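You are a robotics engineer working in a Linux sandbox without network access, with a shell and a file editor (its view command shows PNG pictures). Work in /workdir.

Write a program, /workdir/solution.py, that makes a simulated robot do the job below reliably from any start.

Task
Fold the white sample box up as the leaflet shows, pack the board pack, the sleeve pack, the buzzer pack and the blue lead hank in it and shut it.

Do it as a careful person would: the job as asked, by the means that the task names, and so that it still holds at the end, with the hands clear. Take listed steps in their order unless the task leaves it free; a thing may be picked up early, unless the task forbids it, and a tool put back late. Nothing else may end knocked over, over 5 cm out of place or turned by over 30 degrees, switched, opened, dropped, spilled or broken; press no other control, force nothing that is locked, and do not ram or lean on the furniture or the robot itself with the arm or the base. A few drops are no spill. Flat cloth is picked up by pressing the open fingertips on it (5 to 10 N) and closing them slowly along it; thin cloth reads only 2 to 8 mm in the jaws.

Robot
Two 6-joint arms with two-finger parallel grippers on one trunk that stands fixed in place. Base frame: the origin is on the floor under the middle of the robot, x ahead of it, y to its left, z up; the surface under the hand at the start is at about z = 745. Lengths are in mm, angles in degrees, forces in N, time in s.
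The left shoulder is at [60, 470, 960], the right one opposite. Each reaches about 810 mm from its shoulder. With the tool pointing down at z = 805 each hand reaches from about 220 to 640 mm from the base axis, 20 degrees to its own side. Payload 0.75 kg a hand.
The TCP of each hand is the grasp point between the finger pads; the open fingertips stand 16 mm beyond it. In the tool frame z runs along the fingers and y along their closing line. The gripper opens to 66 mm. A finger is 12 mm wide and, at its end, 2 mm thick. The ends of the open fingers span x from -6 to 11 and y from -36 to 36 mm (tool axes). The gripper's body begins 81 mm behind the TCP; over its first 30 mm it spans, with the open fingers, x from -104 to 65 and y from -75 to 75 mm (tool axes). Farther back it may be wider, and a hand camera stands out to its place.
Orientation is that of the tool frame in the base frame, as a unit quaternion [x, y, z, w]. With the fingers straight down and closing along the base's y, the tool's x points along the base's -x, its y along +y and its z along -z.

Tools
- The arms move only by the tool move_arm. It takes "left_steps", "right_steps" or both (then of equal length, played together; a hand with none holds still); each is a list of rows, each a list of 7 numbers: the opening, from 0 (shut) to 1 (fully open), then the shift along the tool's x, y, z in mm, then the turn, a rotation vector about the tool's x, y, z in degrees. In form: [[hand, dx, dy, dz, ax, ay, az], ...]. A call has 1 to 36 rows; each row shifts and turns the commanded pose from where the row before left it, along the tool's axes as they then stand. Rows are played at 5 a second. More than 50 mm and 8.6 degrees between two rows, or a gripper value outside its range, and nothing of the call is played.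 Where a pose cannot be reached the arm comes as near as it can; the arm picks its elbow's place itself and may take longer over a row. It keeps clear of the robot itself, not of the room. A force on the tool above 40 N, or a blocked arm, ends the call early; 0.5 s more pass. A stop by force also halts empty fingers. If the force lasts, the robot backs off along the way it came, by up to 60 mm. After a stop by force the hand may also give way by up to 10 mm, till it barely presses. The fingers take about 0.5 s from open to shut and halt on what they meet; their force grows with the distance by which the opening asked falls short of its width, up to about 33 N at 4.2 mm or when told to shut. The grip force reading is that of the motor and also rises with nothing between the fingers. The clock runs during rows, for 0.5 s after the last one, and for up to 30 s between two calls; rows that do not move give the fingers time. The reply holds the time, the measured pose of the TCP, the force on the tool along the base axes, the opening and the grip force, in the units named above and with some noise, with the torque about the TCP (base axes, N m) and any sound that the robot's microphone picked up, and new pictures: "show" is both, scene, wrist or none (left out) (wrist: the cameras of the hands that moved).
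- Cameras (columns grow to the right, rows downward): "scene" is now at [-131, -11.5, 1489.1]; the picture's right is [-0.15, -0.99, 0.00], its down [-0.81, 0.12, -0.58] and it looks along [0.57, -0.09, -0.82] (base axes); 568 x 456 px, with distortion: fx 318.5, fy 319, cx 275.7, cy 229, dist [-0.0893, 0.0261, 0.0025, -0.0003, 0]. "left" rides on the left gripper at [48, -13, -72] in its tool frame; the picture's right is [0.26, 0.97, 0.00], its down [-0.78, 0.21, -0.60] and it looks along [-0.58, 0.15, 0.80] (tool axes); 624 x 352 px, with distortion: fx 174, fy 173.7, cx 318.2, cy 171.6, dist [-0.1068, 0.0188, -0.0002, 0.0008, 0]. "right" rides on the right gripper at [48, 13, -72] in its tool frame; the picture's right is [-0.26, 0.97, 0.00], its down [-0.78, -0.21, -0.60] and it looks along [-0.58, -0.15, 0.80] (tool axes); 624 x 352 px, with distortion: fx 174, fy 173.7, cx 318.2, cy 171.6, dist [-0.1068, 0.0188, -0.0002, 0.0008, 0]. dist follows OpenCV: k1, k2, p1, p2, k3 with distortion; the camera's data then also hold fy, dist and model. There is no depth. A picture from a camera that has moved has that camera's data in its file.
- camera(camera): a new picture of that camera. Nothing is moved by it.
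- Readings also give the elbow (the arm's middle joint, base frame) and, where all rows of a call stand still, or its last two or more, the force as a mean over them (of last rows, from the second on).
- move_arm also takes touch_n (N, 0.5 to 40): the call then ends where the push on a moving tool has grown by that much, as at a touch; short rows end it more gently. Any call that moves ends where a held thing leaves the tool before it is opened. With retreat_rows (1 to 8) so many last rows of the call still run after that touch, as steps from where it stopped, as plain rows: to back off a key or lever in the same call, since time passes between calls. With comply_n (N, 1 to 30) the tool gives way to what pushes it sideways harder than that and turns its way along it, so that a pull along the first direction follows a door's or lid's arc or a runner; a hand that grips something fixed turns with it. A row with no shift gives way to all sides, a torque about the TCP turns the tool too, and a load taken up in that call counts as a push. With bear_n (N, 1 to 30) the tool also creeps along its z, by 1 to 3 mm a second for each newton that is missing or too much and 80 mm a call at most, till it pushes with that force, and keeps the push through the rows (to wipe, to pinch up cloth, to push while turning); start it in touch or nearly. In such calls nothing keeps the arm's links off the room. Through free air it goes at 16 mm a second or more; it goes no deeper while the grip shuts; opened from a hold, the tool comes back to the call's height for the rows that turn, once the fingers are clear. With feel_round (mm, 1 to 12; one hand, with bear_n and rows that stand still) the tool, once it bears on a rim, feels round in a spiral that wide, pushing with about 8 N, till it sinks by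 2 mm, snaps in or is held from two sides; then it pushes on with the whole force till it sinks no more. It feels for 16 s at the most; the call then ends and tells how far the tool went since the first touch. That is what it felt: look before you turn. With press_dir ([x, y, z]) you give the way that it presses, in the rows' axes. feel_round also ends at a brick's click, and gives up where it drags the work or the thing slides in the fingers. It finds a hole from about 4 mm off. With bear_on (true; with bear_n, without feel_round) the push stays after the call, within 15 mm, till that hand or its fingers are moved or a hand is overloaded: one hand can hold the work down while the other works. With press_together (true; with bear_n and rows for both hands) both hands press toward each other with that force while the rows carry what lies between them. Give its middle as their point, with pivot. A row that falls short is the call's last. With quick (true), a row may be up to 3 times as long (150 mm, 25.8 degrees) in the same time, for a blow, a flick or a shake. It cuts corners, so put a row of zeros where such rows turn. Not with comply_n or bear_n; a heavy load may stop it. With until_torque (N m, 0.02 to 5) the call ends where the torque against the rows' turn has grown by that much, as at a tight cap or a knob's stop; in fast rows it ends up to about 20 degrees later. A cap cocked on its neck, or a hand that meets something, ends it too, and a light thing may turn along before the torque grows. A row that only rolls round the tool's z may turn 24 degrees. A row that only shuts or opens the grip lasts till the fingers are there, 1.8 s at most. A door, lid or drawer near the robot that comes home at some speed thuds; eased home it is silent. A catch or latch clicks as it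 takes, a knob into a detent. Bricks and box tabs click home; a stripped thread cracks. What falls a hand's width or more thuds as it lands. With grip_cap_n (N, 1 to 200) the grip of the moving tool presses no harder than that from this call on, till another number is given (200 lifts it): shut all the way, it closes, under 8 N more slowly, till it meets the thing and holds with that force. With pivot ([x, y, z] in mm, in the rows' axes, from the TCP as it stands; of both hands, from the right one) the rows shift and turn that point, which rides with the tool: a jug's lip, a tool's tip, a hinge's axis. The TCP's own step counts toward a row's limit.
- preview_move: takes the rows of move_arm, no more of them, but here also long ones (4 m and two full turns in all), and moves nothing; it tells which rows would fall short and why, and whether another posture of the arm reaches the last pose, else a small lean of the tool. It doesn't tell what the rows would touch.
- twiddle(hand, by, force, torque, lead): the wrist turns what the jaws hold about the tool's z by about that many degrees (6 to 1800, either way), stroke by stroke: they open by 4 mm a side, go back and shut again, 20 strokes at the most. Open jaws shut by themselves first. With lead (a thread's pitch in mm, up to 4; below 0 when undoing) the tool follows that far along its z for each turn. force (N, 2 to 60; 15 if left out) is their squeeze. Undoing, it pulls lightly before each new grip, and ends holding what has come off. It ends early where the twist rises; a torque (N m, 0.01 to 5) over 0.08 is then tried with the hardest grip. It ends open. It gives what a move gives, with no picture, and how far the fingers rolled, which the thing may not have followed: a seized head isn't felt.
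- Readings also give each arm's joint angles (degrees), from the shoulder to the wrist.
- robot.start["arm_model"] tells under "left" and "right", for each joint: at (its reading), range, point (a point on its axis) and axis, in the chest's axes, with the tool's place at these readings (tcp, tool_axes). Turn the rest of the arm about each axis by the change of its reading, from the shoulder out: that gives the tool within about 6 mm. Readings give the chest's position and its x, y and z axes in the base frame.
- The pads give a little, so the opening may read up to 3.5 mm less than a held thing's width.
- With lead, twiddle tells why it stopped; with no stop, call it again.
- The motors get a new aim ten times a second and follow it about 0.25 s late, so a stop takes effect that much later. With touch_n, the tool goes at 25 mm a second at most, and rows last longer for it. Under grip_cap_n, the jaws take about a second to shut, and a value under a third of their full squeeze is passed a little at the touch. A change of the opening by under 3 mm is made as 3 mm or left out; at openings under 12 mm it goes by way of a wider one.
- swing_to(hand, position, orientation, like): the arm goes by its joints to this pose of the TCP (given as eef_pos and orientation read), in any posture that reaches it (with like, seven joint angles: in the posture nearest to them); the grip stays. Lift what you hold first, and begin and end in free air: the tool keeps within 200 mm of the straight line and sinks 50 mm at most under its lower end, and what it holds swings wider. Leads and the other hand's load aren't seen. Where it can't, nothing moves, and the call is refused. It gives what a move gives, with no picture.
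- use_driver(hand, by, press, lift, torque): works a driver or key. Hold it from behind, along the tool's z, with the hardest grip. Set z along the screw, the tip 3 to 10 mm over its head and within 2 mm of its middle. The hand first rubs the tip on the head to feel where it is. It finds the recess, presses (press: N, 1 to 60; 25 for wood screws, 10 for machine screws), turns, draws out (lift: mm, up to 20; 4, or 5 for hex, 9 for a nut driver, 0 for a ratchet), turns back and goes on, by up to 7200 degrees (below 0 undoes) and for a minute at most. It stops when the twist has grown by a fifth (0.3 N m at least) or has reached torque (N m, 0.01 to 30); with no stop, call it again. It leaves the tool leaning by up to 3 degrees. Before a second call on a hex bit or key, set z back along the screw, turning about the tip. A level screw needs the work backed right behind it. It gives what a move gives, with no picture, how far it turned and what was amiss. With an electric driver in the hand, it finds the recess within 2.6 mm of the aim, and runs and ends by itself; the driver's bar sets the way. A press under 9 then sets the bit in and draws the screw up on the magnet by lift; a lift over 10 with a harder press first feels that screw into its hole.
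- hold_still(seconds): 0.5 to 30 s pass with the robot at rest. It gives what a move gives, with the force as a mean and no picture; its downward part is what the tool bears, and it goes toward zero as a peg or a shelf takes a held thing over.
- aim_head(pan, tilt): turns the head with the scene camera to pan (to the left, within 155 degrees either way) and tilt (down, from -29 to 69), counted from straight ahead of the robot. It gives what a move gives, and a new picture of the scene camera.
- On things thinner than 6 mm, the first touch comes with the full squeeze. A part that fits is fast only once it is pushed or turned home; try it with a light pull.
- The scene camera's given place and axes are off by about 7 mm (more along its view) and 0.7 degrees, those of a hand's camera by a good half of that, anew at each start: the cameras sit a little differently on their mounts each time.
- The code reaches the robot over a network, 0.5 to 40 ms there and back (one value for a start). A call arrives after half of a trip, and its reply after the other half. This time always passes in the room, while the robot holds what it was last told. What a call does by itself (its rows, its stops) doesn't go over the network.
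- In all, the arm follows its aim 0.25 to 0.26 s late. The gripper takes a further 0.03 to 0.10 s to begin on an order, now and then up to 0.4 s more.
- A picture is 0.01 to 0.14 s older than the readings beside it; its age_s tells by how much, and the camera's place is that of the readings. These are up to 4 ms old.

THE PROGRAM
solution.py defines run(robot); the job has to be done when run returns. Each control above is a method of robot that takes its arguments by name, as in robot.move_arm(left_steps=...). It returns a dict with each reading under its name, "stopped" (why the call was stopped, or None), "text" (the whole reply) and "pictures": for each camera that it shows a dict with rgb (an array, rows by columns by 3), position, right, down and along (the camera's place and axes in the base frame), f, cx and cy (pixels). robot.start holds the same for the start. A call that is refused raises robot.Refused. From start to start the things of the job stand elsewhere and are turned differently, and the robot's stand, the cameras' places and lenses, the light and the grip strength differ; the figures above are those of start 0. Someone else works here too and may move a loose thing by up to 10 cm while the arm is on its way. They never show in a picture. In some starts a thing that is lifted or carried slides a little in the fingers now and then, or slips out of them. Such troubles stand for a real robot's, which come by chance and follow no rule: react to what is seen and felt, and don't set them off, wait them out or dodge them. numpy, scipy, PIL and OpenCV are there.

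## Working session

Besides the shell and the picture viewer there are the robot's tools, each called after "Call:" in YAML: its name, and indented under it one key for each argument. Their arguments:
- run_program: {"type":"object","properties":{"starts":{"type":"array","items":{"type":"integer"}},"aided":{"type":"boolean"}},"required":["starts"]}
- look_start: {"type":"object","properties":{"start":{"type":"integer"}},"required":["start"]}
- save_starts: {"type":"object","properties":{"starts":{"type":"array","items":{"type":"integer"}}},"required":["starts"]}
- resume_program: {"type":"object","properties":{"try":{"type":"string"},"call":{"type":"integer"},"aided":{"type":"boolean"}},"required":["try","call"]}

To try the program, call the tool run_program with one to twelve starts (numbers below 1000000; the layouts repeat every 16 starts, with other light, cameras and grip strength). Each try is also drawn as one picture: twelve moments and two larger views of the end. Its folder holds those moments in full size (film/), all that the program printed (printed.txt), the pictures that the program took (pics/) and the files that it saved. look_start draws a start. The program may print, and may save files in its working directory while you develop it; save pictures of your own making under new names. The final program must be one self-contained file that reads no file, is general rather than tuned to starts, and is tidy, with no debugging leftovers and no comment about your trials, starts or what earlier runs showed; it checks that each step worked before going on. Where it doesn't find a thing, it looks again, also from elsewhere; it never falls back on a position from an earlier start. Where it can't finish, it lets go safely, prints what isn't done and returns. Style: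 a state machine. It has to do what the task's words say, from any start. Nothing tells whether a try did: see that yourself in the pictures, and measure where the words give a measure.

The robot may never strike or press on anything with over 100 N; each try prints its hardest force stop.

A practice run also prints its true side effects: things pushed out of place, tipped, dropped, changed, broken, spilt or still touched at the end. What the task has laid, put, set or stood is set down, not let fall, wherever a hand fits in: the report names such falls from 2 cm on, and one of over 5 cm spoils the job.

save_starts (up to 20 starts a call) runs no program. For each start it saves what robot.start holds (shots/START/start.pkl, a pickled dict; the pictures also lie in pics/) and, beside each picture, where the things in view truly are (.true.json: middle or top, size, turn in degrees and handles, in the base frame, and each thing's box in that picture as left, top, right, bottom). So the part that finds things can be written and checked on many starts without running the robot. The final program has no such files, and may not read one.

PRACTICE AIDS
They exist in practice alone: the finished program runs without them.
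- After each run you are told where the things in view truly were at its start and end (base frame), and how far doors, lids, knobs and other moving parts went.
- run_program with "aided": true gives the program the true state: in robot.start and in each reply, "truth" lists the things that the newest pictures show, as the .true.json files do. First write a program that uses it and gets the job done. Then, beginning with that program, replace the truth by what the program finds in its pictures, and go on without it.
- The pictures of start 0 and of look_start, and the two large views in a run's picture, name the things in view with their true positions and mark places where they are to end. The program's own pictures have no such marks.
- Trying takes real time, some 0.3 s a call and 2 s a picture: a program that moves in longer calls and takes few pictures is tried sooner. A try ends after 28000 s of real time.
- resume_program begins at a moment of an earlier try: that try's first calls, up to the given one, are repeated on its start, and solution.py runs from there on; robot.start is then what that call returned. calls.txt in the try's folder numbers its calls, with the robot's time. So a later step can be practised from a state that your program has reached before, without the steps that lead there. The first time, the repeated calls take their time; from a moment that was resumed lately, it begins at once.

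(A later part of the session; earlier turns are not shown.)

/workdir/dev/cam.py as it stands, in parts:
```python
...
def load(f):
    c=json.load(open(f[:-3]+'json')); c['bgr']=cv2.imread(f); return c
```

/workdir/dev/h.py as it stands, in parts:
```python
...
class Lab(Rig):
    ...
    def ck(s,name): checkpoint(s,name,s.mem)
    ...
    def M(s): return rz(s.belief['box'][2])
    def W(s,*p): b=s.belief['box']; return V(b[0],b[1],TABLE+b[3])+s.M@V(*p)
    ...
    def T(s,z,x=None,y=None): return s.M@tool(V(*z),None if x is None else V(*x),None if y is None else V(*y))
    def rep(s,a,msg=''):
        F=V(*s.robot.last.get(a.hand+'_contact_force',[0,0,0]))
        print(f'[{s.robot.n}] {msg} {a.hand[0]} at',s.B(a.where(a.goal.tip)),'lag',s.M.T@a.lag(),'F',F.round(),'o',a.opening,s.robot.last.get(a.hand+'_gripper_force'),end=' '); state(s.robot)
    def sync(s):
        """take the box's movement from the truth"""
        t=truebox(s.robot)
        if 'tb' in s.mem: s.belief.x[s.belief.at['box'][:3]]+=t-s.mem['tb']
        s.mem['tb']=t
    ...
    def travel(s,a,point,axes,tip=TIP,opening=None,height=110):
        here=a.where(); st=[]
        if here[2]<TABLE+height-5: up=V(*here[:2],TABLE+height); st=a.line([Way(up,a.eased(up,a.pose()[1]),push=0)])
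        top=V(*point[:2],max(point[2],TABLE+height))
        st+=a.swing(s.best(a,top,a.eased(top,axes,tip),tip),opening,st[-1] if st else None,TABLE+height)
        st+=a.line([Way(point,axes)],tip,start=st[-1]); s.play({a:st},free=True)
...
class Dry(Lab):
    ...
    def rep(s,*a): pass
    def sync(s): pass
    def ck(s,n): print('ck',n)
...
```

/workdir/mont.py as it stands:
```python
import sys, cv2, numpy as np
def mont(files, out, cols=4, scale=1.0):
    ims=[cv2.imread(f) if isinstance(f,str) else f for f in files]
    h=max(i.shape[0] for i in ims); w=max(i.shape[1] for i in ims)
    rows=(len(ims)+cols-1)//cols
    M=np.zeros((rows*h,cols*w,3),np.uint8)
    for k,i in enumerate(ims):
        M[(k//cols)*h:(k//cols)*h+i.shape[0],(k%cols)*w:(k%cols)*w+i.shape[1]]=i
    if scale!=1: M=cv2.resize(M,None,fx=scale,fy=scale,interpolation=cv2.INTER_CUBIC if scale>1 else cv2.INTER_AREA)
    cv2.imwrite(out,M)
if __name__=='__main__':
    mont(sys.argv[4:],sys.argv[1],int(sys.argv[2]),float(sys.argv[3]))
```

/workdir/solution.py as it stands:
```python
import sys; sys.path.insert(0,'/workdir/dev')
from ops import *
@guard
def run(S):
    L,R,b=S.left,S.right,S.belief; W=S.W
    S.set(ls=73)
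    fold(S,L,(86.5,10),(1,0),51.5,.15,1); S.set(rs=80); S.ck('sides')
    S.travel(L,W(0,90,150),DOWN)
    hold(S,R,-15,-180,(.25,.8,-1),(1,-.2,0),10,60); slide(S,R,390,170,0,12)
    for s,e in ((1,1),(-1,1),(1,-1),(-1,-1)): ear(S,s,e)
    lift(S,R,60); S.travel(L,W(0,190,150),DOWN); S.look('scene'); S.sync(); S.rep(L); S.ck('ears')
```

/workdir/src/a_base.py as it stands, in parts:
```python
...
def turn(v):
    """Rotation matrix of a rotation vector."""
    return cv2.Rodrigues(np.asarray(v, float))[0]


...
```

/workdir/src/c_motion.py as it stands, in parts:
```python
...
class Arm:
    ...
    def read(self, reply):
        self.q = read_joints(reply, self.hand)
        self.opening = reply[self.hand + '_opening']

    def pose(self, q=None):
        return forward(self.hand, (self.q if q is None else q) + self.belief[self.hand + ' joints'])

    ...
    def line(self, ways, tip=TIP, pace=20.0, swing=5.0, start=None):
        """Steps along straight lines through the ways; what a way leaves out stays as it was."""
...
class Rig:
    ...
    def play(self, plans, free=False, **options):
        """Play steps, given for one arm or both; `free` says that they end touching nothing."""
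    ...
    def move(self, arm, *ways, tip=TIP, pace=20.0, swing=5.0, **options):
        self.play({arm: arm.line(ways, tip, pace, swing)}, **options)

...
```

```bash
cd /workdir && cat src/c_motion.py dev/h.py
```

```text
# ---------------------------------------------------------------- moving the soft arms

TCP, TIP, JAW = V(0, 0, 0), V(0, 0, 16), 66.0
SAG = rad([0, .114, .101, .124, .327, 0])           # per N m of weight
PLAY = rad([.156, .467, .183, .136, .203, .167])    # by which friction holds a joint back
PLAY_LOADED = rad([0, .08, .069, .175, .021, 0])    # more of it, per N m of load
STIFFNESS = V(70, 265, 227, 78, 37, 10)             # N m / rad

READY = rad([45, 20, 80, 0, 70, 0])

Way = namedtuple('Way', 'point axes opening push', defaults=(None,) * 4)
Step = namedtuple('Step', 'q opening push tip')


class Arm:
    """An arm's state, and the rows that take it along a way in spite of its sag and friction."""

    def __init__(self, hand, belief, reply):
        self.hand, self.belief = hand, belief
        self.read(reply)
        self.goal = Step(self.q, JAW, np.zeros(3), TCP)
        self.lean, self.command, self.doubt = np.zeros(6), self.aim(self.goal, 0), 1.0

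    def read(self, reply):
        self.q = read_joints(reply, self.hand)
        self.opening = reply[self.hand + '_opening']

    def pose(self, q=None):
        return forward(self.hand, (self.q if q is None else q) + self.belief[self.hand + ' joints'])

    def where(self, tip=TIP):
        p, R = self.pose()
        return p + R @ tip

    def lag(self):
        """From where the working point is to where it should be."""
        p, R = self.pose(self.goal.q)
        return p + R @ self.goal.tip - self.where(self.goal.tip)

    def solve(self, point, axes, tip=TIP, near=None):
        """The joint readings that put `tip` at a point, or None."""
        error = self.belief[self.hand + ' joints']
        q = inverse(self.hand, point - axes @ tip, axes, (self.goal.q if near is None else near) + error)
        return None if q is None or (q - error < LOW).any() or (q - error > HIGH).any() else q - error

    def eased(self, point, axes, tip=TIP):
        """The axes, leant away from the shoulder as little as brings the point within easy reach."""
        across = unit(np.cross(point - shoulder(self.hand), EZ))
        for lean in rad(np.arange(0, 80, 3)):
            R = turn(across * lean) @ axes
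            q = self.solve(point, R, tip, READY)
            if q is not None and q[2] > rad(30) and q[1] < rad(65):
                return R
        raise Trouble(f'the {self.hand} arm does not reach {np.round(point)}')

    def give(self, step):
        """How far the joints yield under a step's push."""
        p, R, points, axes = chain(self.hand, step.q)
        return np.cross(axes, p + R @ step.tip - points) @ step.push * 1e-3 / STIFFNESS

    def aim(self, step, lean):
        """The pose to command so that the arm comes to rest at a step, pushing as it says."""
        p, R, points, axes = chain(self.hand, step.q)
        weight = np.zeros(6)
        for mass, centre, n in ((1.0, (points[0] + points[2]) / 2, 2), (0.9, (points[2] + points[3]) / 2, 4),
                                (0.9, points[3] + R[:, 2] * 90, 6)):
            weight[:n] += 9.81e-3 * mass * (np.cross(centre - points[:n], -EZ) * axes[:n]).sum(1)
        give = self.give(step)
        friction = PLAY + PLAY_LOADED * np.abs(weight - give * STIFFNESS)
        return forward(self.hand, step.q - SAG * weight + friction * lean + give)

    def rows(self, steps):
        rows = []
        for step in steps:
            self.lean = np.clip(self.lean + (step.q - self.goal.q + 0.4 * self.give(step)) / rad(0.06), -1, 1)
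            self.goal = step
            (p0, R0), (p1, R1) = self.command, self.aim(step, self.lean)
            shift, twist = R0.T @ (p1 - p0), rotvec(R0.T @ R1)
            k = min(1, 49.5 / (norm(shift) + 1e-9), rad(8.5) / (norm(twist) + 1e-9))
            rows.append(np.r_[step.opening / JAW, k * shift, deg(k * twist)].tolist())
            self.command = p0 + R0 @ shift * k, R0 @ turn(twist * k)
        return rows

    def learn(self, gain):
        """At rest in free air: infer from where the arm is what command it is following."""
        (p0, R0), (p1, R1) = self.command, self.aim(self.goal._replace(q=self.q), self.lean)
        self.command = p0 + gain * (p1 - p0), R0 @ turn(gain * rotvec(R0.T @ R1))

    def line(self, ways, tip=TIP, pace=20.0, swing=5.0, start=None):
        """Steps along straight lines through the ways; what a way leaves out stays as it was."""
        last, steps = start or self.goal, []
        p, R = self.pose(last.q)
        p = p + R @ tip
        for way in ways:
            point = p if way.point is None else way.point
            axes = R if way.axes is None else way.axes
            opening = last.opening if way.opening is None else way.opening
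            push = last.push if way.push is None else way.push * np.ones(3)
            twist, before = rotvec(R.T @ axes), last.push
            n = int(max(1, np.ceil(norm(point - p) / pace - 0.01), np.ceil(deg(norm(twist)) / swing - 0.01)))
            for k in np.arange(1, n + 1) / n:
                q = self.solve(p + (point - p) * k, R @ turn(twist * k), tip, last.q)
                if q is None or np.abs(q - last.q).max() > rad(40):
                    raise Trouble(f'the {self.hand} arm does not reach {np.round(point)}')
                last = Step(q, opening, before + (push - before) * k, tip)
                steps.append(last)
            p, R = point, axes
        return steps

    def swing(self, q, opening=None, start=None, floor=TABLE):
        """Steps straight through joint space, raised wherever the fingertips would pass under `floor`."""
        last = start or self.goal
        opening = last.opening if opening is None else opening
        poses = [self.pose(last.q + (q - last.q) * k) for k in np.linspace(0, 1, 13)]
        need = [max(norm(b[0] - a[0]) / 36, deg(norm(rotvec(a[1].T @ b[1]))) / 7.2) for a, b in zip(poses, poses[1:])]
        n = int(max(1, np.ceil(12 * max(need)), np.ceil(np.abs(q - last.q).max() / rad(10))))
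        floor = min(floor, *[(p + R @ TIP)[2] for p, R in (poses[0], poses[-1])])
        steps = []
        for k in np.arange(1, n + 1) / n:
            between = last.q + (q - last.q) * k
            p, R = self.pose(between)
            raised = self.solve(p + EZ * max(0, floor - (p + R @ TIP)[2]), R, TCP, between)
            steps.append(Step(between if raised is None else raised, opening, np.zeros(3), TIP))
        return steps


class Rig:
    """Both arms and the cameras."""

    def __init__(self, robot):
        self.robot, self.belief = robot, Belief()
        self.arms = {hand: Arm(hand, self.belief, robot.start) for hand in SIDE}
        self.left, self.right = self.arms.values()
        self.heard = ''

    def play(self, plans, free=False, **options):
        """Play steps, given for one arm or both; `free` says that they end touching nothing."""
        n = max(map(len, plans.values()))
        plans = {arm: steps + steps[-1:] * (n - len(steps)) for arm, steps in plans.items()}
        for i in range(0, n, 36):
            reply = self.robot.move_arm(**{arm.hand + '_steps': arm.rows(steps[i:i + 36])
                                           for arm, steps in plans.items()}, **options)
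            for arm in self.arms.values():
                arm.read(reply)
            self.heard += str(reply.get('sound') or '')
            short = [key for key in reply if 'out of reach' in key]
            if reply['stopped'] or short:
                for arm in plans:
                    arm.goal = arm.goal._replace(q=arm.q, push=np.zeros(3))
                    arm.learn(1)
                    arm.doubt = 1.0
                raise Trouble(f'a move ended early: {reply["stopped"] or reply[short[0]]}')
        for arm in plans if free else ():
            arm.learn(arm.doubt)
            arm.doubt = max(0.3, arm.doubt / (1 + arm.doubt))

    def move(self, arm, *ways, tip=TIP, pace=20.0, swing=5.0, **options):
        self.play({arm: arm.line(ways, tip, pace, swing)}, **options)

    def look(self, name):
        picture = self.robot.camera(camera=name)['pictures'][name]
        return View(name, picture, self.arms[name].q if name in self.arms else None)
# dev harness: executes src/*, adds checkpoints and truth printing
import sys,pickle,glob,json,os,time,traceback,types
sys.path.insert(0,'/workdir/dev'); sys.path.insert(0,'/workdir')
for _f in sorted(glob.glob('/workdir/src/*.py')): exec(compile(open(_f).read(),_f,'exec'))
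from mont import mont
np.set_printoptions(precision=1,suppress=True,linewidth=220)
TN={'left side':'ls','right side':'rs','left front ear':'lfe','right front ear':'rfe','left back ear':'lbe','right back ear':'rbe','front wall':'fw','wall top':'top','inner wall':'in','back wall':'bw','lid':'lid','left lid wing':'lw','right lid wing':'rw','lid flap':'flap'}
class Spy:
    """wraps robot: counts calls, keeps the truth"""
    def __init__(s,robot): s._r=robot; s.start=robot.start; s.n=0; s.truth={}; s.Refused=robot.Refused; s.t=0; s.fresh=set(); s.took(robot.start)
    def took(s,r):
        s.last=r; s.t=r.get('time',s.t); s.fresh=set()
        for t in r.get('truth',[]) or []:
            k=t['name'].replace('white sample box','').strip() or 'box'; s.truth[k]=t; s.fresh.add(k)
        if r.get('sound'): print('   SOUND',r['sound'],s.n)
        return r
    def __getattr__(s,k):
        f=getattr(s._r,k)
        def g(**a):
            r=f(**{k:v for k,v in a.items() if v is not None}); s.n+=1; return s.took(r)
        return g
def state(spy,tag=''):
    b=spy.truth.get('box',{})
    print(f'{tag}| box',b.get('centre'),b.get('yaw'),b.get('tilt'),' '.join(f"{TN.get(k,k)}{'' if k in spy.fresh else '?'}={t['now']:.1f}" for k,t in spy.truth.items() if abs(t.get('now',0))>.35))
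def truebox(spy):
    G={'right side':(86.5,0),'left side':(-86.5,0),'back wall':(0,79),'front wall':(0,-79),'box':(0,0)}; T=spy.truth
    ks=[k for k in G if k in spy.fresh]
    if len(ks)<3: ks=[k for k in G if k in T]
    A=np.array([G[k] for k in ks],float); B=np.array([T[k].get('pivot',T[k]['centre'])[:2] for k in ks])
    a=(A-A.mean(0))@[1,1j]; b=(B-B.mean(0))@[1,1j]; y=np.angle((b*a.conj()).sum())
    return np.r_[B.mean(0)-rz(y)[:2,:2]@A.mean(0),y]
def dump(o):
    if isinstance(o,Step): return ('Step',tuple(o))
    return o
def checkpoint(rig,name,extra=None):
    spy=rig.robot; r=spy.hold_still(seconds=.5)
    st=dict(name=name,key=(r['time'],*r['left_eef_pos'],*r['right_eef_pos']),x=rig.belief.x,cov=rig.belief.cov,n=spy.n,truth=spy.truth,extra=extra,
            arms={h:dict(goal=tuple(a.goal),lean=a.lean,command=a.command,doubt=a.doubt) for h,a in rig.arms.items()})
    with open('ck.pkl','ab') as f: pickle.dump(st,f)
    print(f'== checkpoint {name}: call {spy.n} t={r["time"]}')
def restore(rig):
    spy=rig.robot; r=spy.start
    if r['time']==0: return None,None
    key=V(r['time'],*r['left_eef_pos'],*r['right_eef_pos'])
    for f in sorted(glob.glob('/workdir/runs/*/ck.pkl'))[::-1]:
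        with open(f,'rb') as fh:
            try:
                while 1:
                    st=pickle.load(fh); d=np.abs(V(*st['key'])-key)
                    if d[0]<.06 and d[1:].max()<.8: break
            except EOFError: continue
        rig.belief.x[:len(st['x'])]=st['x']; rig.belief.cov[:len(st['x']),:len(st['x'])]=st['cov']; spy.n=st['n']; spy.truth={**st['truth'],**spy.truth}
        for h,a in rig.arms.items():
            d=st['arms'][h]; a.goal=Step(*d['goal']); a.lean,a.command,a.doubt=d['lean'],d['command'],d['doubt']
        print('resumed',f,st['name']); return st['name'],st['extra']
    raise SystemExit('no checkpoint')
def overlay(b,v,x=None,sc=2,full=False):
    x=b.x if x is None else x
    im=cv2.resize(v.rgb[...,::-1],None,fx=sc,fy=sc,interpolation=cv2.INTER_CUBIC)
    faces,pick,uv,n=b.contour(v,x)
    P=lambda p:tuple(int(round(a*sc+(sc-1)/2)) for a in p)
    if full:
        for p in v.project(b.camera(v,x),b.rim(x,faces)): cv2.circle(im,P(p),0,(255,0,0),-1)
    if len(pick):
        off,found=b.find_edges(v,uv,n,2.5)
        for p,o,f in zip(uv,off,found): cv2.circle(im,P(p),1,(0,200,0) if f and abs(o)<1.2 else (0,0,255),-1)
    return im
def loadview(f,q=None):
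    c=json.load(open(f[:-3]+'json')); c['rgb']=cv2.imread(f)[...,::-1].copy(); return View(f.split('_')[-1][:-4],c,q)
class Lab(Rig):
    """experiments in the box frame"""
    def __init__(s,robot):
        super().__init__(Spy(robot)); s.at,s.mem=restore(s); s.mem=s.mem or {}
    def ck(s,name): checkpoint(s,name,s.mem)
    @property
    def M(s): return rz(s.belief['box'][2])
    def W(s,*p): b=s.belief['box']; return V(b[0],b[1],TABLE+b[3])+s.M@V(*p)
    def B(s,p): return s.M.T@(p-s.W(0,0,0))
    def T(s,z,x=None,y=None): return s.M@tool(V(*z),None if x is None else V(*x),None if y is None else V(*y))
    def rep(s,a,msg=''):
        F=V(*s.robot.last.get(a.hand+'_contact_force',[0,0,0]))
        print(f'[{s.robot.n}] {msg} {a.hand[0]} at',s.B(a.where(a.goal.tip)),'lag',s.M.T@a.lag(),'F',F.round(),'o',a.opening,s.robot.last.get(a.hand+'_gripper_force'),end=' '); state(s.robot)
    def sync(s):
        """take the box's movement from the truth"""
        t=truebox(s.robot)
        if 'tb' in s.mem: s.belief.x[s.belief.at['box'][:3]]+=t-s.mem['tb']
        s.mem['tb']=t
    def best(s,a,point,axes,tip=TIP):
        qs=[a.solve(point,axes,tip,near) for near in (a.goal.q*[1,1,1,0,0,0]+[0,0,0,0,1,0],)]
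        if qs[0] is None: raise Trouble(f'no reach {a.hand} {point}')
        return qs[0]
    def travel(s,a,point,axes,tip=TIP,opening=None,height=110):
        here=a.where(); st=[]
        if here[2]<TABLE+height-5: up=V(*here[:2],TABLE+height); st=a.line([Way(up,a.eased(up,a.pose()[1]),push=0)])
        top=V(*point[:2],max(point[2],TABLE+height))
        st+=a.swing(s.best(a,top,a.eased(top,axes,tip),tip),opening,st[-1] if st else None,TABLE+height)
        st+=a.line([Way(point,axes)],tip,start=st[-1]); s.play({a:st},free=True)
    def park(s,a): s.travel(a,V(330,SIDE[a.hand]*380,1000),DOWN)
    def calib(s,a,views):
        for k,(t,z,x,h) in enumerate(views):
            R=s.T(z,x=x); d=R@unit(V(-.15,0,1)); p=s.W(*t,0)+d*h/d[2]-R@V(48,0,-72)
            s.travel(a,p,R,TCP,JAW,height=60); v=s.look(a.hand); b=s.belief
            fits=[]
            for roll in ((-4,0,4) if k==0 else (0,)):
                x0=b.x.copy(); x0[b.at[a.hand+' joints'][3]]+=rad(roll); fits.append(b.fit(v,x0))
            f=max(fits,key=lambda f:f[2])
            if f[2]>50: b.adopt(f)
            print(a.hand,f[2:],deg(b[a.hand+' joints']),b[a.hand+' mount'][:3],b['box'][[0,1,3]],'lag',a.lag())
def guard(f):
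    def run(robot):
        try: f(Lab(robot))
        except Trouble as e: print('TROUBLE',e); traceback.print_exc(limit=-3,file=sys.stdout)
    return run

# ---- dry runs
from scipy.spatial import cKDTree
def _box(x,y,z,d=9):
    g=[np.linspace(a,b,max(2,int((b-a)/d)+1)) for a,b in (x,y,z)]; P=np.stack(np.meshgrid(*g,indexing='ij'),-1)
    m=np.ones(P.shape[:3],bool); m[1:-1,1:-1,1:-1]=False; return P[m]
def hand_points(hand,opening):
    o=opening/2; F=[]
    for z in np.arange(16,-82,-6.):
        k=min(1,(16-z)/66); x0,x1=-6-42*k,6+(8 if z<-35 else 0); t=2+24*k
        for s in (1,-1): F+=[(x,s*(o+y),z) for x in np.linspace(x0,x1,5) for y in (0,t)]
    cy=-13*SIDE[hand]
    return dict(finger=np.array(F),rail=_box((-35,15),(-78,78),(-107,-81)),cam=_box((38,65),(cy-14,cy+14),(-96,-70)),mount=_box((-104,-35),(-25,25),(-135,-81)),body=_box((-35,15),(-25,25),(-215,-107)))
def card_points(b):
    P={}
    for k,(R,t) in b.frames().items():
        o=PANELS[k][3]; g=np.stack(np.meshgrid(np.arange(o[:,0].min(),o[:,0].max(),5),np.arange(o[:,1].min(),o[:,1].max(),5)),-1).reshape(-1,2)
        g=np.r_[g[[cv2.pointPolygonTest(o.astype('f4'),tuple(p),False)>=0 for p in g.tolist()]],RIM[RIM_PANEL==list(PANELS).index(k)][:,:2]]
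        P[k]=np.c_[g,0*g[:,0]]@R.T+t
    return P
def clearances(rig,plans):
    n=max(map(len,plans.values())); CP=card_points(rig.belief); names=np.concatenate([[k]*len(p) for k,p in CP.items()]); T=cKDTree(np.vstack(list(CP.values()))); worst={}
    def note(k,d): worst[k]=min(worst.get(k,1e9),d)
    for i in sorted(set(range(0,n,2))|{n-1}):
        cl={}
        for h,a in rig.arms.items():
            st=plans[a][min(i,len(plans[a])-1)] if a in plans else a.goal; p,R=a.pose(st.q)
            cl[h]={k:P@R.T+p for k,P in hand_points(h,st.opening).items()}
            _,_,O,_=chain(h,st.q); fore=O[3]+np.linspace(0,1,12)[:,None]*(O[2]-O[3]); cl[h]['fore']=np.vstack([fore+30*d for d in np.r_[np.eye(3),-np.eye(3)]])
            if a in plans:
                m=np.minimum(st.q-LOW,HIGH-st.q); note(f'{h[0]} q{m.argmin()} limit',deg(m.min())*3); note(f'{h[0]} elbow',(deg(st.q[2])-12)*1.5); note(f'{h[0]} wrist sing',abs(deg(st.q[4]))*1.5)
                for k,P in cl[h].items():
                    if k!='finger':
                        d,j=T.query(P); note(f'{h[0]} {k}-{names[j[d.argmin()]]}',d.min()); note(f'{h[0]} {k}-table',P[:,2].min()-TABLE)
                    note(f'{h[0]} {k}-platform',np.maximum(P[:,0]-170,P[:,2]-833).min())
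        Tr=cKDTree(np.vstack(list(cl['right'].values()))); nr=np.concatenate([[k]*len(p) for k,p in cl['right'].items()])
        for k,P in cl['left'].items(): d,j=Tr.query(P); note(f'l {k}-r {nr[j[d.argmin()]]}',d.min())
    return {k:round(float(v)) for k,v in worst.items() if v<15}
class DrySpy:
    def __init__(s,start): s.start=start; s.n=0; s.truth={}; s.fresh=set(); s.last={}; s.Refused=Exception
    def __getattr__(s,k): return lambda **a:{}
class Dry(Lab):
    def __init__(s,run,name):
        d=sorted(glob.glob(f'/workdir/runs/{run}*'))[-1]; st=None
        with open(d+'/ck.pkl','rb') as fh:
            while st is None or st['name']!=name: st=pickle.load(fh)
        Rig.__init__(s,DrySpy(pickle.load(open('/workdir/shots/0/start.pkl','rb')))); s.at,s.mem=name,st['extra'] or {}
        s.belief.x[:len(st['x'])]=st['x']
        for h,a in s.arms.items(): a.goal=Step(*st['arms'][h]['goal']); a.q=a.goal.q
        for k,t in st['truth'].items():
            if 'now' in t: s.belief.x[s.belief.crease({'front wall':'front','wall top':'top','inner wall':'inner','back wall':'back'}.get(k,k.replace('lid wing','wing').replace('lid flap','flap')))]=rad(t['now'])
    def play(s,plans,**k):
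        c=clearances(s,plans); fr=[f for f in traceback.extract_stack() if f.filename.endswith(('solution.py','ops.py'))]
        if c: print('  line',[f.lineno for f in fr],c)
        for a,st in plans.items(): a.goal=st[-1]; a.q=a.goal.q; a.opening=min(66,2*abs(a.goal.tip[1])) or a.goal.opening
    def look(s,n): pass
    def rep(s,*a): pass
    def sync(s): pass
    def ck(s,n): print('ck',n)
def _set(s,**k):
    N=dict(ls='left side',rs='right side',lfe='left front ear',rfe='right front ear',lbe='left back ear',rbe='right back ear',fw='front',top='top',inn='inner',bw='back',lid='lid',flap='flap',lw='left wing',rw='right wing')
    for a,v in k.items(): s.belief.x[s.belief.crease(N[a])]=rad(v)
Lab.set=_set
def guard(f):
    def run(robot):
        try: f(robot if isinstance(robot,Lab) else Lab(robot))
        except Trouble as e: print('TROUBLE',e); print([(os.path.basename(t.filename),t.lineno) for t in traceback.extract_tb(sys.exc_info()[2])])
    return run
```

```bash
cd /workdir && cat dev/ops.py solution.py dry.py show.py
```

```text
from h import *
def hold(S,a,X,Y,z,y,F=15,opening=40,height=110):
    S.travel(a,S.W(X,Y,14),S.T(z,y=y),opening=opening,height=height)
    S.move(a,Way(S.W(X,Y,5)),Way(push=V(0,0,-F)),pace=4)
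def lift(S,a,h=25):
    p=a.where(); S.move(a,Way(p,push=0),Way(p+EZ*h),pace=10)
def slide(S,a,x,y,yaw,F=8):
    """a presses on the box"""
    b=S.belief['box'].copy(); p,R=a.pose(a.goal.q); p=p+R@TIP; Q=rz(rad(yaw)-b[2]); to=V(x,y,0)+Q@(p-V(b[0],b[1],0))
    S.move(a,Way(push=V(0,0,-F)+.35*F*unit(to-p)),Way(to,Q@R),Way(push=V(0,0,-F)),pace=10,swing=3); S.rep(a,'slid')
    if isinstance(S,Dry): S.belief.x[S.belief.at['box'][:3]]=x,y,rad(yaw)
    S.look('scene'); S.sync()
def duo(S,a,st,o,**k):
    """the other hand counters the level part of the push"""
    g=o.goal; S.play({a:st,o:[g._replace(push=V(*(-.5*s.push[:2]),g.push[2])) for s in st]},**k)
def side(S,s,over=132,al=.25,be=.3,Y=10,wait=20):
    L,R=(S.left,S.right)[::s]; W=S.W; M=S.M
    A=S.T((-s*al,-s*be,-1),y=(-s,0,0)); FT=V(-6,-33,16)
    S.travel(L,W(s*147,Y,12),A,tip=FT,opening=66)
    S.move(L,Way(W(s*146,Y,0)),Way(push=V(0,0,-4)),tip=FT,pace=4); S.rep(L,'down'); z0=S.B(L.where(FT))[2]
    P=lambda a,r=51.5,d=0: W(s*(86.5+r*np.cos(a)+d*np.sin(a)),Y,z0+r*np.sin(a)-d*np.cos(a))
    F=lambda a,N,T: M@V(-s*(N*np.cos(a)+T*np.sin(a)),0,T*np.cos(a)-N*np.sin(a))
    duo(S,L,L.line([Way(W(s*146,Y,z0),push=V(0,0,-1)),Way(P(0)),Way(push=F(0,3,-1)),Way(push=F(0,6,-1))],FT,pace=4),R); S.rep(L,'edge')
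    duo(S,L,L.line([Way(P(a),push=F(a,6,min(1,a*4))) for a in rad(np.arange(2,29,4.3))],FT),R); S.rep(L,'lift')
    duo(S,L,L.line([Way(P(rad(25),56),push=0),Way(W(s*146,Y,14)),Way(W(s*145,Y,z0+3))],FT,pace=6),R); S.rep(L,'let')
    FT=FT-V(0,0,9)
    st=L.line([Way(P(rad(12)))],FT,pace=4)
    st+=L.line([Way(P(a),push=F(a,3*np.cos(a),1)) for a in rad(np.arange(15,51,7))],FT,start=st[-1])
    FT=FT+V(0,0,9)
    st+=L.line([Way(P(rad(70),38,1.5),push=F(rad(70),0,1.5))],FT,pace=5,start=st[-1])
    FT=V(-6,-15,16)
    st+=L.line([Way(P(rad(70),38,1.5),opening=30)],FT,pace=10,start=st[-1])
    st+=L.line([Way(P(a,38,1.5),push=F(a,0,2)) for a in rad(np.linspace(80,over,7))],FT,start=st[-1])
    duo(S,L,st,R); S.rep(L,'over')
    S.robot.hold_still(seconds=wait); S.rep(L,'held')
    duo(S,L,L.line([Way(P(a,38,1.5),push=0) for a in rad(np.linspace(over,68,6))]+[Way(W(s*108,Y,75))],FT),R); S.rep(L,'free')
    S.set(**{'rs' if s>0 else 'ls':80})
def ear(S,s,e,over=147,wait=12):
    L=S.left; W=S.W; name=('l','r')[s>0]+('f','b')[e>0]+'e'
    def ways(flip,angles):
        out=[]
        for a in rad(angles):
            d=S.M@V(-s*np.sin(a),e*np.cos(a),0); out.append(Way(W(86.5*s,75.8*e,28)+d*(32 if flip<0 else 43),tool(-EZ,x=flip*d)))
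        return out
    for flip in (-1,1):
        try:
            w=ways(flip,np.linspace(0,over,20)); st=L.line(w,start=L.goal._replace(q=S.best(L,w[0].point,w[0].axes)),swing=8); break
        except Trouble: pass
    else: raise Trouble('no flip')
    S.travel(L,w[0].point,w[0].axes,opening=36,height=75)
    S.move(L,Way(opening=0),Way(),Way(),*w,swing=8)
    S.robot.hold_still(seconds=wait); S.rep(L,name+' held'); S.set(**{name:85})
    S.move(L,*ways(flip,np.linspace(over,88,9)),Way(opening=20),Way(),Way(),Way(ways(flip,[88])[0].point+EZ*45),swing=8); S.sync()

class Pinch:
    def __init__(s,S,a,c,u,r,be=0.,flip=1):
        s.S,s.a,s.r,s.flip=S,a,r,flip; s.c=S.W(*c,3); s.u=S.M@V(*u,0); s.ax=np.cross(s.u,EZ)
        away=s.ax*np.sign(s.ax@(s.c-shoulder(a.hand)))
        s.R0=tool(-EZ+be*away,y=flip*s.u); s.cx=-6*np.sign(s.R0[2,0]) if be>.05 else 0
    def tip(s,w): return V(s.cx,-s.flip*w/2,16)
    def R(s,phi): return turn(s.ax*rad(phi))@s.R0
    def steps(s,rows,pace=5):
        """rows: d,z,phi,w,asked opening,down force[,inward force]"""
        st=[]
        for d,z,phi,w,o,F,*H in rows:
            st+=s.a.line([Way(s.c-s.u*d+EZ*(z+2*np.sin(rad(max(0,phi)))),s.R(phi),o,V(0,0,-F)-s.u*sum(H))],s.tip(w),pace=pace,swing=6.5,start=st[-1] if st else None)
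        return st
    def go(s,rows,msg,pace=5,**k): s.S.play({s.a:s.steps(rows,pace)},**k); s.S.rep(s.a,msg)
    def w(s,d,phi,h=0): return d*np.cos(rad(phi))+np.sqrt(s.r**2-min(s.r,d*np.sin(rad(phi))+h)**2)
    def d(s,w,phi,h=0): return min(np.arange(-8,30,.2),key=lambda d:abs(s.w(d,phi,h)-w))
    def rebase(s,d):
        p=s.a.where(s.tip(s.a.opening)); e=p+s.u*d-s.c; e[2]=0; s.c=s.c+e; return e
def fold(S,a,c,u,r,be,flip,N=11,F=17,over=137,wait=25,end=82,D=2,strokes=3):
    H=2
    def again(phi,h,d2,F):
        w=a.opening; d=P.d(w,phi,h); P.rebase(d); print('d',d)
        return [(d,1,phi,w+2,w+3,0),(d,5,phi,w+3,w+3,0),(min(d,d2-3),6,phi,66,66,0),(d2-3,6,-2,66,66,0),(d2,5,-2,66,66,0),(d2,0,-2,66,66,0),(d2,0,-2,66,66,F)]
    for k in range(5):
        P=Pinch(S,a,c,u,r,be,flip); d=66-r-4
        S.travel(a,P.c-P.u*d+EZ*12,P.R(-2.6),tip=P.tip(66),opening=66,height=70 if k==0 else 12)
        P.go([(d,0,-2.6,66,66,0),(d,0,-2.6,66,66,F)]+[(d+x,0,-2.6,62,r-3,F,H) for x in (0,1,1,1,1,1,1)],'squeeze',pace=4,grip_cap_n=N)
        d=P.d(a.opening,0); P.rebase(d); ph=(-2,-1.2,0,2,5,9,13,17,21)
        P.go([(d+D*(i+1)/len(ph),0,p,P.w(d,p),r-3,F,H) for i,p in enumerate(ph)],'one')
        if a.opening<r-1.5 and not isinstance(S,Dry):
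            P.go([(d,2,21,r,r,0),(d,14,10,66,66,0)],'failed'); S.sync(); continue
        h=r*np.sin(rad(7)); d=66-r-3
        P.go(again(21,0,d,F)+[(d+x,0,-2,P.w(d,0,h),r-3,F,H) for x in (0,1,1,1,1,1)],'squeeze',pace=8,grip_cap_n=8)
        d=P.d(a.opening,0,h); P.rebase(d); ph=np.linspace(1,52,11)
        P.go([(d+D*(i+1)/len(ph),0,p,P.w(d,p,h),r-10,F,H) for i,p in enumerate(ph)],'two',pace=8)
        if a.opening>r-8 or isinstance(S,Dry): break
        P.go([(d,3,52,r,r,0),(d,14,10,66,66,0)],'failed'); S.sync()
    d=10
    P.go(again(52,h,d,7),'back',pace=8)
    P.go([(2+(d-2)*w/66,0,0,w,w-3,7) for w in np.linspace(60,3,10)]+[(2,0,0,3,0,7)]*2,'close',pace=8,grip_cap_n=25)
    P.rebase(2)
    P.go([(2,0,over-90,3,0,7)],'over')
    S.robot.hold_still(seconds=wait); S.rep(a,'held')
    e=end-90
    P.go([(2,0,e,3,0,4),(6,3,e,20,20,0),(6,3,e,20,20,0),(6,65,0,30,30,0)],'free',pace=15,grip_cap_n=200); S.look('scene'); S.sync()
import sys; sys.path.insert(0,'/workdir/dev')
from ops import *
@guard
def run(S):
    L,R,b=S.left,S.right,S.belief; W=S.W
    S.set(ls=73)
    fold(S,L,(86.5,10),(1,0),51.5,.15,1); S.set(rs=80); S.ck('sides')
    S.travel(L,W(0,90,150),DOWN)
    hold(S,R,-15,-180,(.25,.8,-1),(1,-.2,0),10,60); slide(S,R,390,170,0,12)
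    for s,e in ((1,1),(-1,1),(1,-1),(-1,-1)): ear(S,s,e)
    lift(S,R,60); S.travel(L,W(0,190,150),DOWN); S.look('scene'); S.sync(); S.rep(L); S.ck('ears')
import os; os.environ['OMP_NUM_THREADS']='1'
import sys,solution
from h import Dry
solution.run(Dry(*sys.argv[1:3]))
import sys,glob,cv2,numpy as np,os
from mont import mont
# show.py run [cols] [scale] [filter...]   ; crop hand cams to the middle with CROP env
d=sorted(glob.glob(f'runs/{sys.argv[1]}*'))[-1] if not os.path.isdir(sys.argv[1]) else sys.argv[1]
cols=int(sys.argv[2]); sc=float(sys.argv[3]); sel=sys.argv[4:]
fs=[f for f in sorted(glob.glob(d+'/pics/*.png')) if not os.path.basename(f).startswith('000')]
if sel:
    if sel[0].startswith('-') : fs=fs[int(sel[0]):]
    elif ':' in sel[0]: a,b=sel[0].split(':'); fs=fs[int(a or 0):int(b) if b else None]
    else: fs=[f for f in fs if any(s in os.path.basename(f) for s in sel)]
ims=[]
for f in fs:
    im=cv2.imread(f)
    if 'scene' in f:
        x0,y0,w=map(int,os.environ.get('SC','110,90,312').split(',')); h=int(w*352/624)
        im=cv2.resize(im[y0:y0+h,x0:x0+w],(624,352),interpolation=cv2.INTER_CUBIC)
    elif 'CROP' in os.environ:
        x0,y0,w=map(int,os.environ['CROP'].split(',')); h=int(w*352/624)
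        im=cv2.resize(im[y0:y0+h,x0:x0+w],(624,352),interpolation=cv2.INTER_CUBIC)
    cv2.putText(im,os.path.basename(f)[:-4],(4,345),0,.7,(0,255,255),2); ims.append(im)
mont(ims,'v/a.png',cols,sc); print(d,len(fs))
```

View /workdir/start0/pics/000_scene.png

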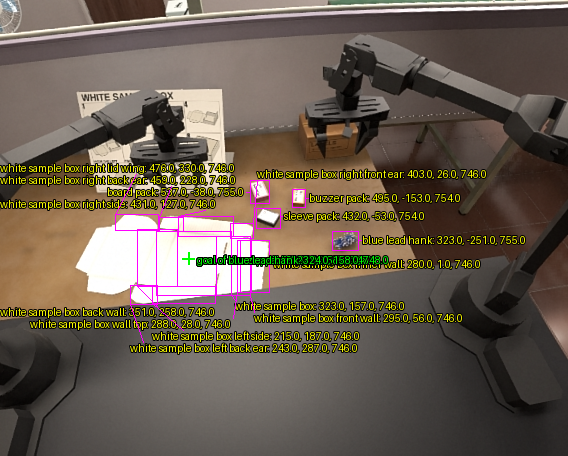

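```bash
cd /workdir && ls runs/030_start9 runs/030_start9/pics runs/030_start9/film && tail -30 runs/030_start9/printed.txt | cut -c1-250 && python3 -c "
import json
t=json.load(open('shots/9/pics/000_scene.true.json'))
for x in (t if isinstance(t,list) else t['truth'] if 'truth' in t else t.values()): print(x)
"
```

```text
runs/030_start9:
calls.txt
ck.pkl
film
film.png
pics
printed.txt
solution.py

runs/030_start9/film:
00_115s.png
01_122s.png
02_140s.png
03_149s.png
04_178s.png
05_189s.png
06_212s.png
07_225s.png
08_250s.png
09_266s.png
10_296s.png
11_297s.png

runs/030_start9/pics:
076_scene.json
076_scene.png
083_scene.json
083_scene.png
108_scene.json
108_scene.png
resumed /workdir/runs/028_start9/ck.pkl a
[42] squeeze l at [73.8 12.2  1.3] lag [ 1.2 -2.2  1.7] F [11. -3. 15.] o 58.0 10.0 | box [398.0, 118.0, 746.0] 11.0 0 ls=73.5 rfe=0.4
[43] one l at [66.5 15.6  0.8] lag [ 7.3 -3.4  2.9] F [ 8. -7. 10.] o 47.3 0.0 | box [391.0, 119.0, 746.0] 12.0 0 ls=73.3 rs=6.2 rfe=0.4 rbe=0.4
[44] failed l at [77.2 11.5 17. ] lag [-1.4  0.8  0.4] F [-12.   9.   2.] o 65.9 0.0 | box [386.0, 118.0, 746.0] 12.0 0 ls=73.2 rs=6.2 rfe=0.4 rbe=0.4
[46] squeeze l at [74.1 11.8  1.5] lag [ 0.9 -1.8  1.5] F [16. -8. 16.] o 58.1 10.1 | box [384.0, 120.0, 746.0] 12.0 0 ls=73.2 fw=0.4 rs=6.3 rfe=0.4
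[47] one l at [68.7 15.8  1.7] lag [ 5.4 -4.   2. ] F [11. -6.  9.] o 51.7 4.9 | box [374.0, 121.0, 746.0] 12.0 0 ls=73.0 rs=30.8 rfe=0.4
d 0.2000000000000064
[48] squeeze l at [57.3 17.3  1.6] lag [ 1.9 -1.6  1.4] F [14. -7. 14.] o 62.2 6.8 | box [369.0, 121.0, 746.0] 12.0 0 ls=73.0 rs=10.8 rfe=0.4
[49] two l at [52.9 17.4  0.7] lag [ 2.6 -0.   3.8] F [ 9.  1. 17.] o 50.1 5.1 | box [363.0, 122.0, 746.0] 12.0 0 ls=72.9 rs=71.1 rfe=0.4
d -1.9999999999999947
[50] back l at [40.5 18.6  1.7] lag [ 2.3 -1.2  1.3] F [-0.  0. 11.] o 65.9 0.0 | box [360.0, 122.0, 746.0] 12.0 0 ls=72.9 rs=32.6
[51] close l at [54.4 19.4  2. ] lag [-3.5 -2.   1. ] F [15. -9. 10.] o 3.2 5.3 | box [353.0, 123.0, 746.0] 12.0 0 ls=72.7 rs=83.6
[52] over l at [50.9 19.4  2. ] lag [3.4 0.  2.5] F [-1. -1. 10.] o 2.2 27.3 | box [353.0, 124.0, 746.0] 12.0 0 ls=72.7 rs=130.2
[53] held l at [50.9 19.4  2. ] lag [3.4 0.  2.5] F [-2.  1. 11.] o 2.2 26.5 | box [353.0, 123.0, 746.0] 12.0 0 ls=72.6 rs=131.3
[54] free l at [48.8 19.9 67.2] lag [ 1.5 -0.5  0.8] F [ 13. -10.  -5.] o 30.0 0.1 | box [353.0, 126.0, 746.0] 11.0 0 ls=72.6 rs=78.0
== checkpoint sides: call 56 t=179.0
[60] slid r at [ -10.4 -140.8    5.2] lag [ 5.6  1.5 -0.2] F [-5. -6. 18.] o 60.3 1.2 | box [359.0, 169.0, 747.0] 9.0 0 ls=72.5 rs=77.4
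[64] rbe held l at [62.3 39.7 27.9] lag [0.8 0.1 0.1] F [-6.  3.  2.] o 2.0 26.9 | box [360.0, 169.0, 748.0] 9.0 1 ls=72.5 fw=-0.6 top=0.4 in=0.7 bw=-0.9 rs=89.7 rbe=147.7
[68] lbe held l at [-67.3  49.2  28.7] lag [-1.8 -0.2 -0.7] F [-2.  3.  8.] o 2.0 27.0 | box [360.0, 169.0, 746.0] 9.0 0 ls=89.5 lbe=143.9 rs?=78.2 rbe=88.1
[72] rfe held l at [ 62.3 -39.6  26.6] lag [ 0.8 -0.1  1.4] F [ 2. -3. -5.] o 2.0 26.9 | box [359.0, 170.0, 750.0] 9.0 0 ls=73.9 lbe=85.7 fw=-2.8 top=1.1 in=2.0 bw=-1.1 rs=89.3 rfe=147.0 rbe=88.1
[76] lfe held l at [-70.2 -52.   28.3] lag [ 1.1  3.  -0.3] F [ 4. -8. -5.] o 2.2 27.0 | box [359.0, 170.0, 747.0] 10.0 0 ls=86.6 lfe=143.2 lbe=85.7 fw=-1.5 in=0.9 rs=78.4 rfe=87.7 rbe=88.0
[80]  l at [ -0.2 189.9 149.4] lag [0.4 0.1 0.6] F [0. 0. 0.] o 19.9 None | box [359.0, 170.0, 747.0] 9.0 0 ls?=74.1 lfe=85.3 lbe=85.7 rs?=78.4 rfe=87.7 rbe=88.0
== checkpoint ears: call 81 t=297.2
0.0
[{'name': 'white sample box', 'centre': [397.0, 111.0, 746.0], 'size': [173.0, 158.0, 3.0], 'yaw': 10.0, 'tilt': 0, 'foot_top_z': [745.0, 748.0], 'box': [163, 197, 233, 263]}, {'name': 'board pack', 'centre': [413.0, -224.0, 755.0], 'size': [66.0, 42.0, 20.0], 'yaw': -66.0, 'tilt': 0, 'foot_top_z': [745.0, 765.0], 'box': [298, 191, 325, 215]}, {'name': 'white sample box inside', 'top': [397.0, 112.0, 748.0], 'size': [146.0, 121.0], 'yaw': 10.0}, {'name': 'sleeve pack', 'centre': [294.0, -170.0, 754.0], 'size': [56.0, 40.0, 18.0], 'yaw': -55.0, 'tilt': 0, 'foot_top_z': [745.0, 763.0], 'box': [291, 228, 315, 252]}, {'name': 'buzzer pack', 'centre': [607.0, -235.0, 754.0], 'size': [58.0, 36.0, 18.0], 'yaw': 80.0, 'tilt': 0, 'foot_top_z': [745.0, 763.0], 'box': [290, 150, 309, 163]}, {'name': 'blue lead hank', 'centre': [438.0, -137.0, 755.0], 'size': [66.0, 36.0, 20.0], 'yaw':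 149.0, 'tilt': 0, 'foot_top_z': [745.0, 765.0], 'box': [271, 189, 289, 210]}, {'name': 'white sample box left side', 'centre': [287.0, 90.0, 746.0], 'moves': 'turns', 'axis': [-0.18, 0.98, 0.0], 'pivot': [312.0, 95.0, 746.0], 'now': -0.0, 'shut_open': [90.0, 0.0], 'box': [177, 243, 238, 279]}, {'name': 'white sample box left front ear', 'centre': [306.0, -13.0, 746.0], 'handles': [[320.0, -33.0, 746.0]], 'moves': 'turns', 'axis': [-0.98, -0.18, 0.0], 'pivot': [300.0, 16.0, 746.0], 'now': -0.0, 'shut_open': [90.0, 0.0], 'box': [232, 237, 258, 259]}, {'name': 'white sample box left back ear', 'centre': [268.0, 193.0, 746.0], 'handles': [[274.0, 216.0, 746.0]], 'moves': 'turns', 'axis': [0.98, 0.18, 0.0], 'pivot': [273.0, 165.0, 746.0], 'now': 0.0, 'shut_open': [90.0, 0.0], 'box': [155, 263, 180, 284]}, {'name': 'white sample box front wall', 'centre': [416.0, 8.0, 746.0], 'moves': 'turns', 'axis': [-0.98, -0.18, 0.0], 'pivot': [411.0, 33.0, 746.0], 'now': -0.0, 'shut_open': [90.0, 0.0], 'box': [216, 191, 251, 243]}, {'name': 'white sample box wall top', 'centre': [421.0, -21.0, 746.0], 'moves': 'turns', 'axis': [-0.98, -0.18, 0.0], 'pivot': [421.0, -17.0, 746.0], 'now': -0.0, 'shut_open': [90.0, 0.0], 'box': [232, 192, 252, 236]}, {'name': 'white sample box inner wall', 'centre': [426.0, -49.0, 746.0], 'handles': [[430.0, -65.0, 746.0]], 'moves': 'turns', 'axis': [-0.98, -0.18, 0.0], 'pivot': [422.0, -24.0, 746.0], 'now': -0.0, 'shut_open': [90.0, 0.0], 'box': [234, 188, 269, 236]}, {'name': 'white sample box back wall', 'centre': [378.0, 214.0, 746.0], 'moves': 'turns', 'axis': [0.98, 0.18, 0.0], 'pivot': [383.0, 189.0, 746.0], 'now': -0.0, 'shut_open': [90.0, 0.0], 'box': [145, 213, 176, 269]}, {'name': 'white sample box right side', 'centre': [507.0, 131.0, 746.0], 'moves':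 'turns', 'axis': [0.18, -0.98, 0.0], 'pivot': [482.0, 126.0, 746.0], 'now': -0.0, 'shut_open': [90.0, 0.0], 'box': [161, 185, 215, 213]}, {'name': 'white sample box left lid wing', 'centre': [260.0, 296.0, 746.0], 'handles': [[242.0, 305.0, 746.0]], 'moves': 'turns', 'axis': [-0.18, 0.98, 0.0], 'pivot': [280.0, 297.0, 746.0], 'now': 0.0, 'shut_open': [90.0, 0.0], 'box': [102, 268, 154, 299]}, {'name': 'white sample box right front ear', 'centre': [526.0, 28.0, 746.0], 'handles': [[526.0, 5.0, 746.0]], 'moves': 'turns', 'axis': [-0.98, -0.18, 0.0], 'pivot': [522.0, 57.0, 746.0], 'now': -0.0, 'shut_open': [90.0, 0.0], 'box': [210, 182, 234, 197]}]
```

```bash
cd /workdir && python3 -c "
import cv2
im=cv2.imread('runs/030_start9/pics/108_scene.png')
cv2.imwrite('v/a.png',cv2.resize(im[130:330,60:360],None,fx=3,fy=3,interpolation=cv2.INTER_CUBIC))
"
```

```text
(no output)
```

View /workdir/v/a.png

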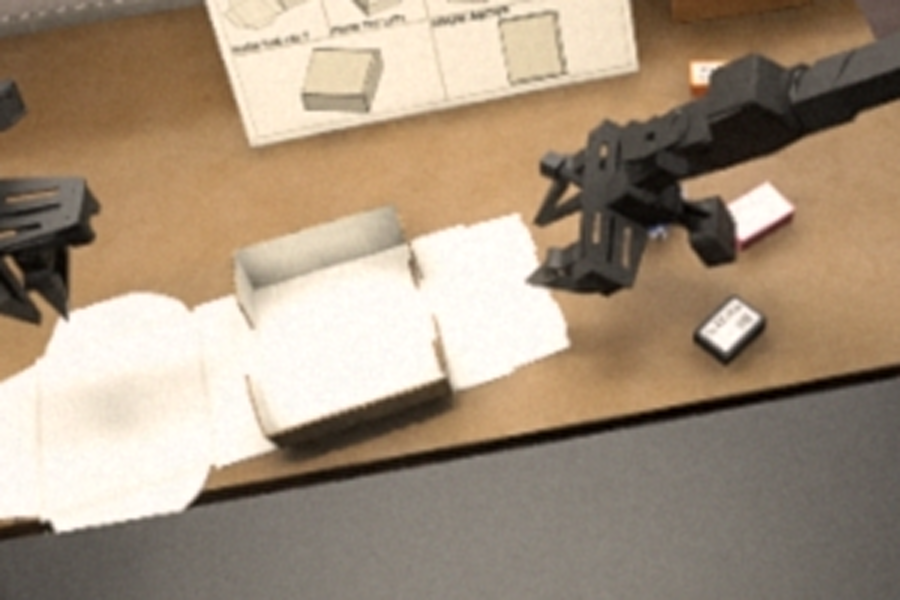

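```bash
cd /workdir
cat >> dev/ops.py <<'E'

def carry(S,a,x,y,yaw):
    """a grips the box"""
    b=S.belief['box'].copy(); p,R=a.pose(a.goal.q); p=p+R@TIP; Q=rz(rad(yaw)-b[2]); to=V(x,y,0)+Q@(p-V(b[0],b[1],0))
    S.move(a,Way(to,Q@R),pace=12,swing=3,show='scene'); S.rep(a,'carried')
    if isinstance(S,Dry): S.belief.x[S.belief.at['box'][:3]]=x,y,rad(yaw)
    S.sync()
def path(a,rows,pace=10,swing=5):
    st=[]
    for p,R,o,F,tip in rows: st+=a.line([Way(p,R,o,F)],tip,pace,swing,st[-1] if st else None)
    return st
E
cat > solution.py <<'E'
import sys; sys.path.insert(0,'/workdir/dev')
from ops import *
@guard
def run(S):
    L,R,b=S.left,S.right,S.belief; W=S.W
    S.set(ls=74,rs=78,lfe=86,rfe=86,lbe=86,rbe=86)
    S.travel(R,V(330,-200,900),DOWN)
    A=S.T((0,-.65,-1),x=(0,1,0))
    S.travel(L,W(-90,50,65),A,opening=44)
    S.move(L,Way(W(-90,22,22)),Way(opening=0),Way(),Way(),Way(W(-86.5,22,22)),pace=10); S.rep(L,'grip')
    carry(S,L,385,115,0); S.set(ls=90); S.ck('held')
    front(S)
def front(S):
    L,R,b=S.left,S.right,S.belief; W=S.W
    p,A=L.pose(L.goal.q); p=p+A@TIP
    lean=lambda g:S.T((0,np.sin(rad(g)),-np.cos(rad(g))),x=(-1,0,0))
    S.travel(R,W(-10,-200,8),lean(45),opening=0,height=70)
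    S.move(L,Way(p+EZ*25,turn(S.M@EX*rad(-4))@A),pace=8,show='scene'); S.rep(L,'tilt')
    S.move(R,Way(W(-10,-178,4)),pace=8,show='both'); S.rep(R,'under')
    S.play({R:R.line([Way(W(-10,-170,6)),Way(W(-5,-150,15))],pace=5),L:L.line([Way(p,A)],pace=4)},show='scene'); S.rep(R,'ramp')
    S.move(R,Way(W(0,-125,30)),Way(W(10,-105,38)),Way(W(10,-83,40),push=S.M@V(0,3,0)),pace=8,show='both'); S.rep(R,'up')
    def at(th,r,g,w,F=3):
        t=rad(th); n=V(0,np.cos(t),-np.sin(t))
        return W(10,-76+r*np.sin(t),52+r*np.cos(t))-S.M@n*4.5,lean(g),w,S.M@n*F,V(0,w/2,16)
    S.play({R:path(R,[at(0,15,45,0),at(15,30,40,0),at(35,36,30,0),at(60,36,20,20),at(75,36,12,40),at(90,36,8,50)],8)},show='both'); S.rep(R,'over')
    S.play({R:path(R,[at(105,36,4,50),at(120,36,0,47),at(135,36,0,40)],8)},show='both'); S.rep(R,'down')
    S.play({R:path(R,[at(150,36,0,30,0),at(165,36,0,20,0),(W(10,-75.8,17),lean(0),0,0,TIP)]+[(None,None,0,0,TIP)]*3,8)},show='both'); S.rep(R,'pinch')
    S.move(R,Way(opening=25),Way(),Way(),Way(W(10,-75.8,90)),show='both'); S.rep(R,'free'); S.ck('front')
E
python3 dry.py 030 ears
```

```text
  line [10] {'l rail-platform': 8}
  line [11, 104] {'l cam-left back ear': 1}
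ck held
  line [12, 25] {'r q1 limit': 14}
TROUBLE the right arm does not reach [395.  75. 792.]
[('h.py', 179), ('solution.py', 12), ('solution.py', 26), ('ops.py', 109), ('c_motion.py', 105)]
```

```bash
cd /workdir && python3 - <<'E'
s=open('solution.py').read()
s=s.replace("(0,-.65,-1)","(0,-.5,-1)").replace("W(-90,22,22)","W(-90,28,24)").replace("W(-86.5,22,22)","W(-86.5,28,24)")
s=s.replace("    def at(th","""    S.move(R,Way(W(10,-200,40),push=0),Way(W(10,-300,80))); carry(S,L,385,25,0); S.move(R,Way(W(10,-160,40)),Way(W(10,-125,30)),Way(W(10,-83,40)),pace=10); S.rep(R,'again')
    def at(th""")
open('solution.py','w').write(s)
E
python3 dry.py 030 ears
```

```text
  line [11, 104] {'l cam-left back ear': 13}
ck held
ck front
```

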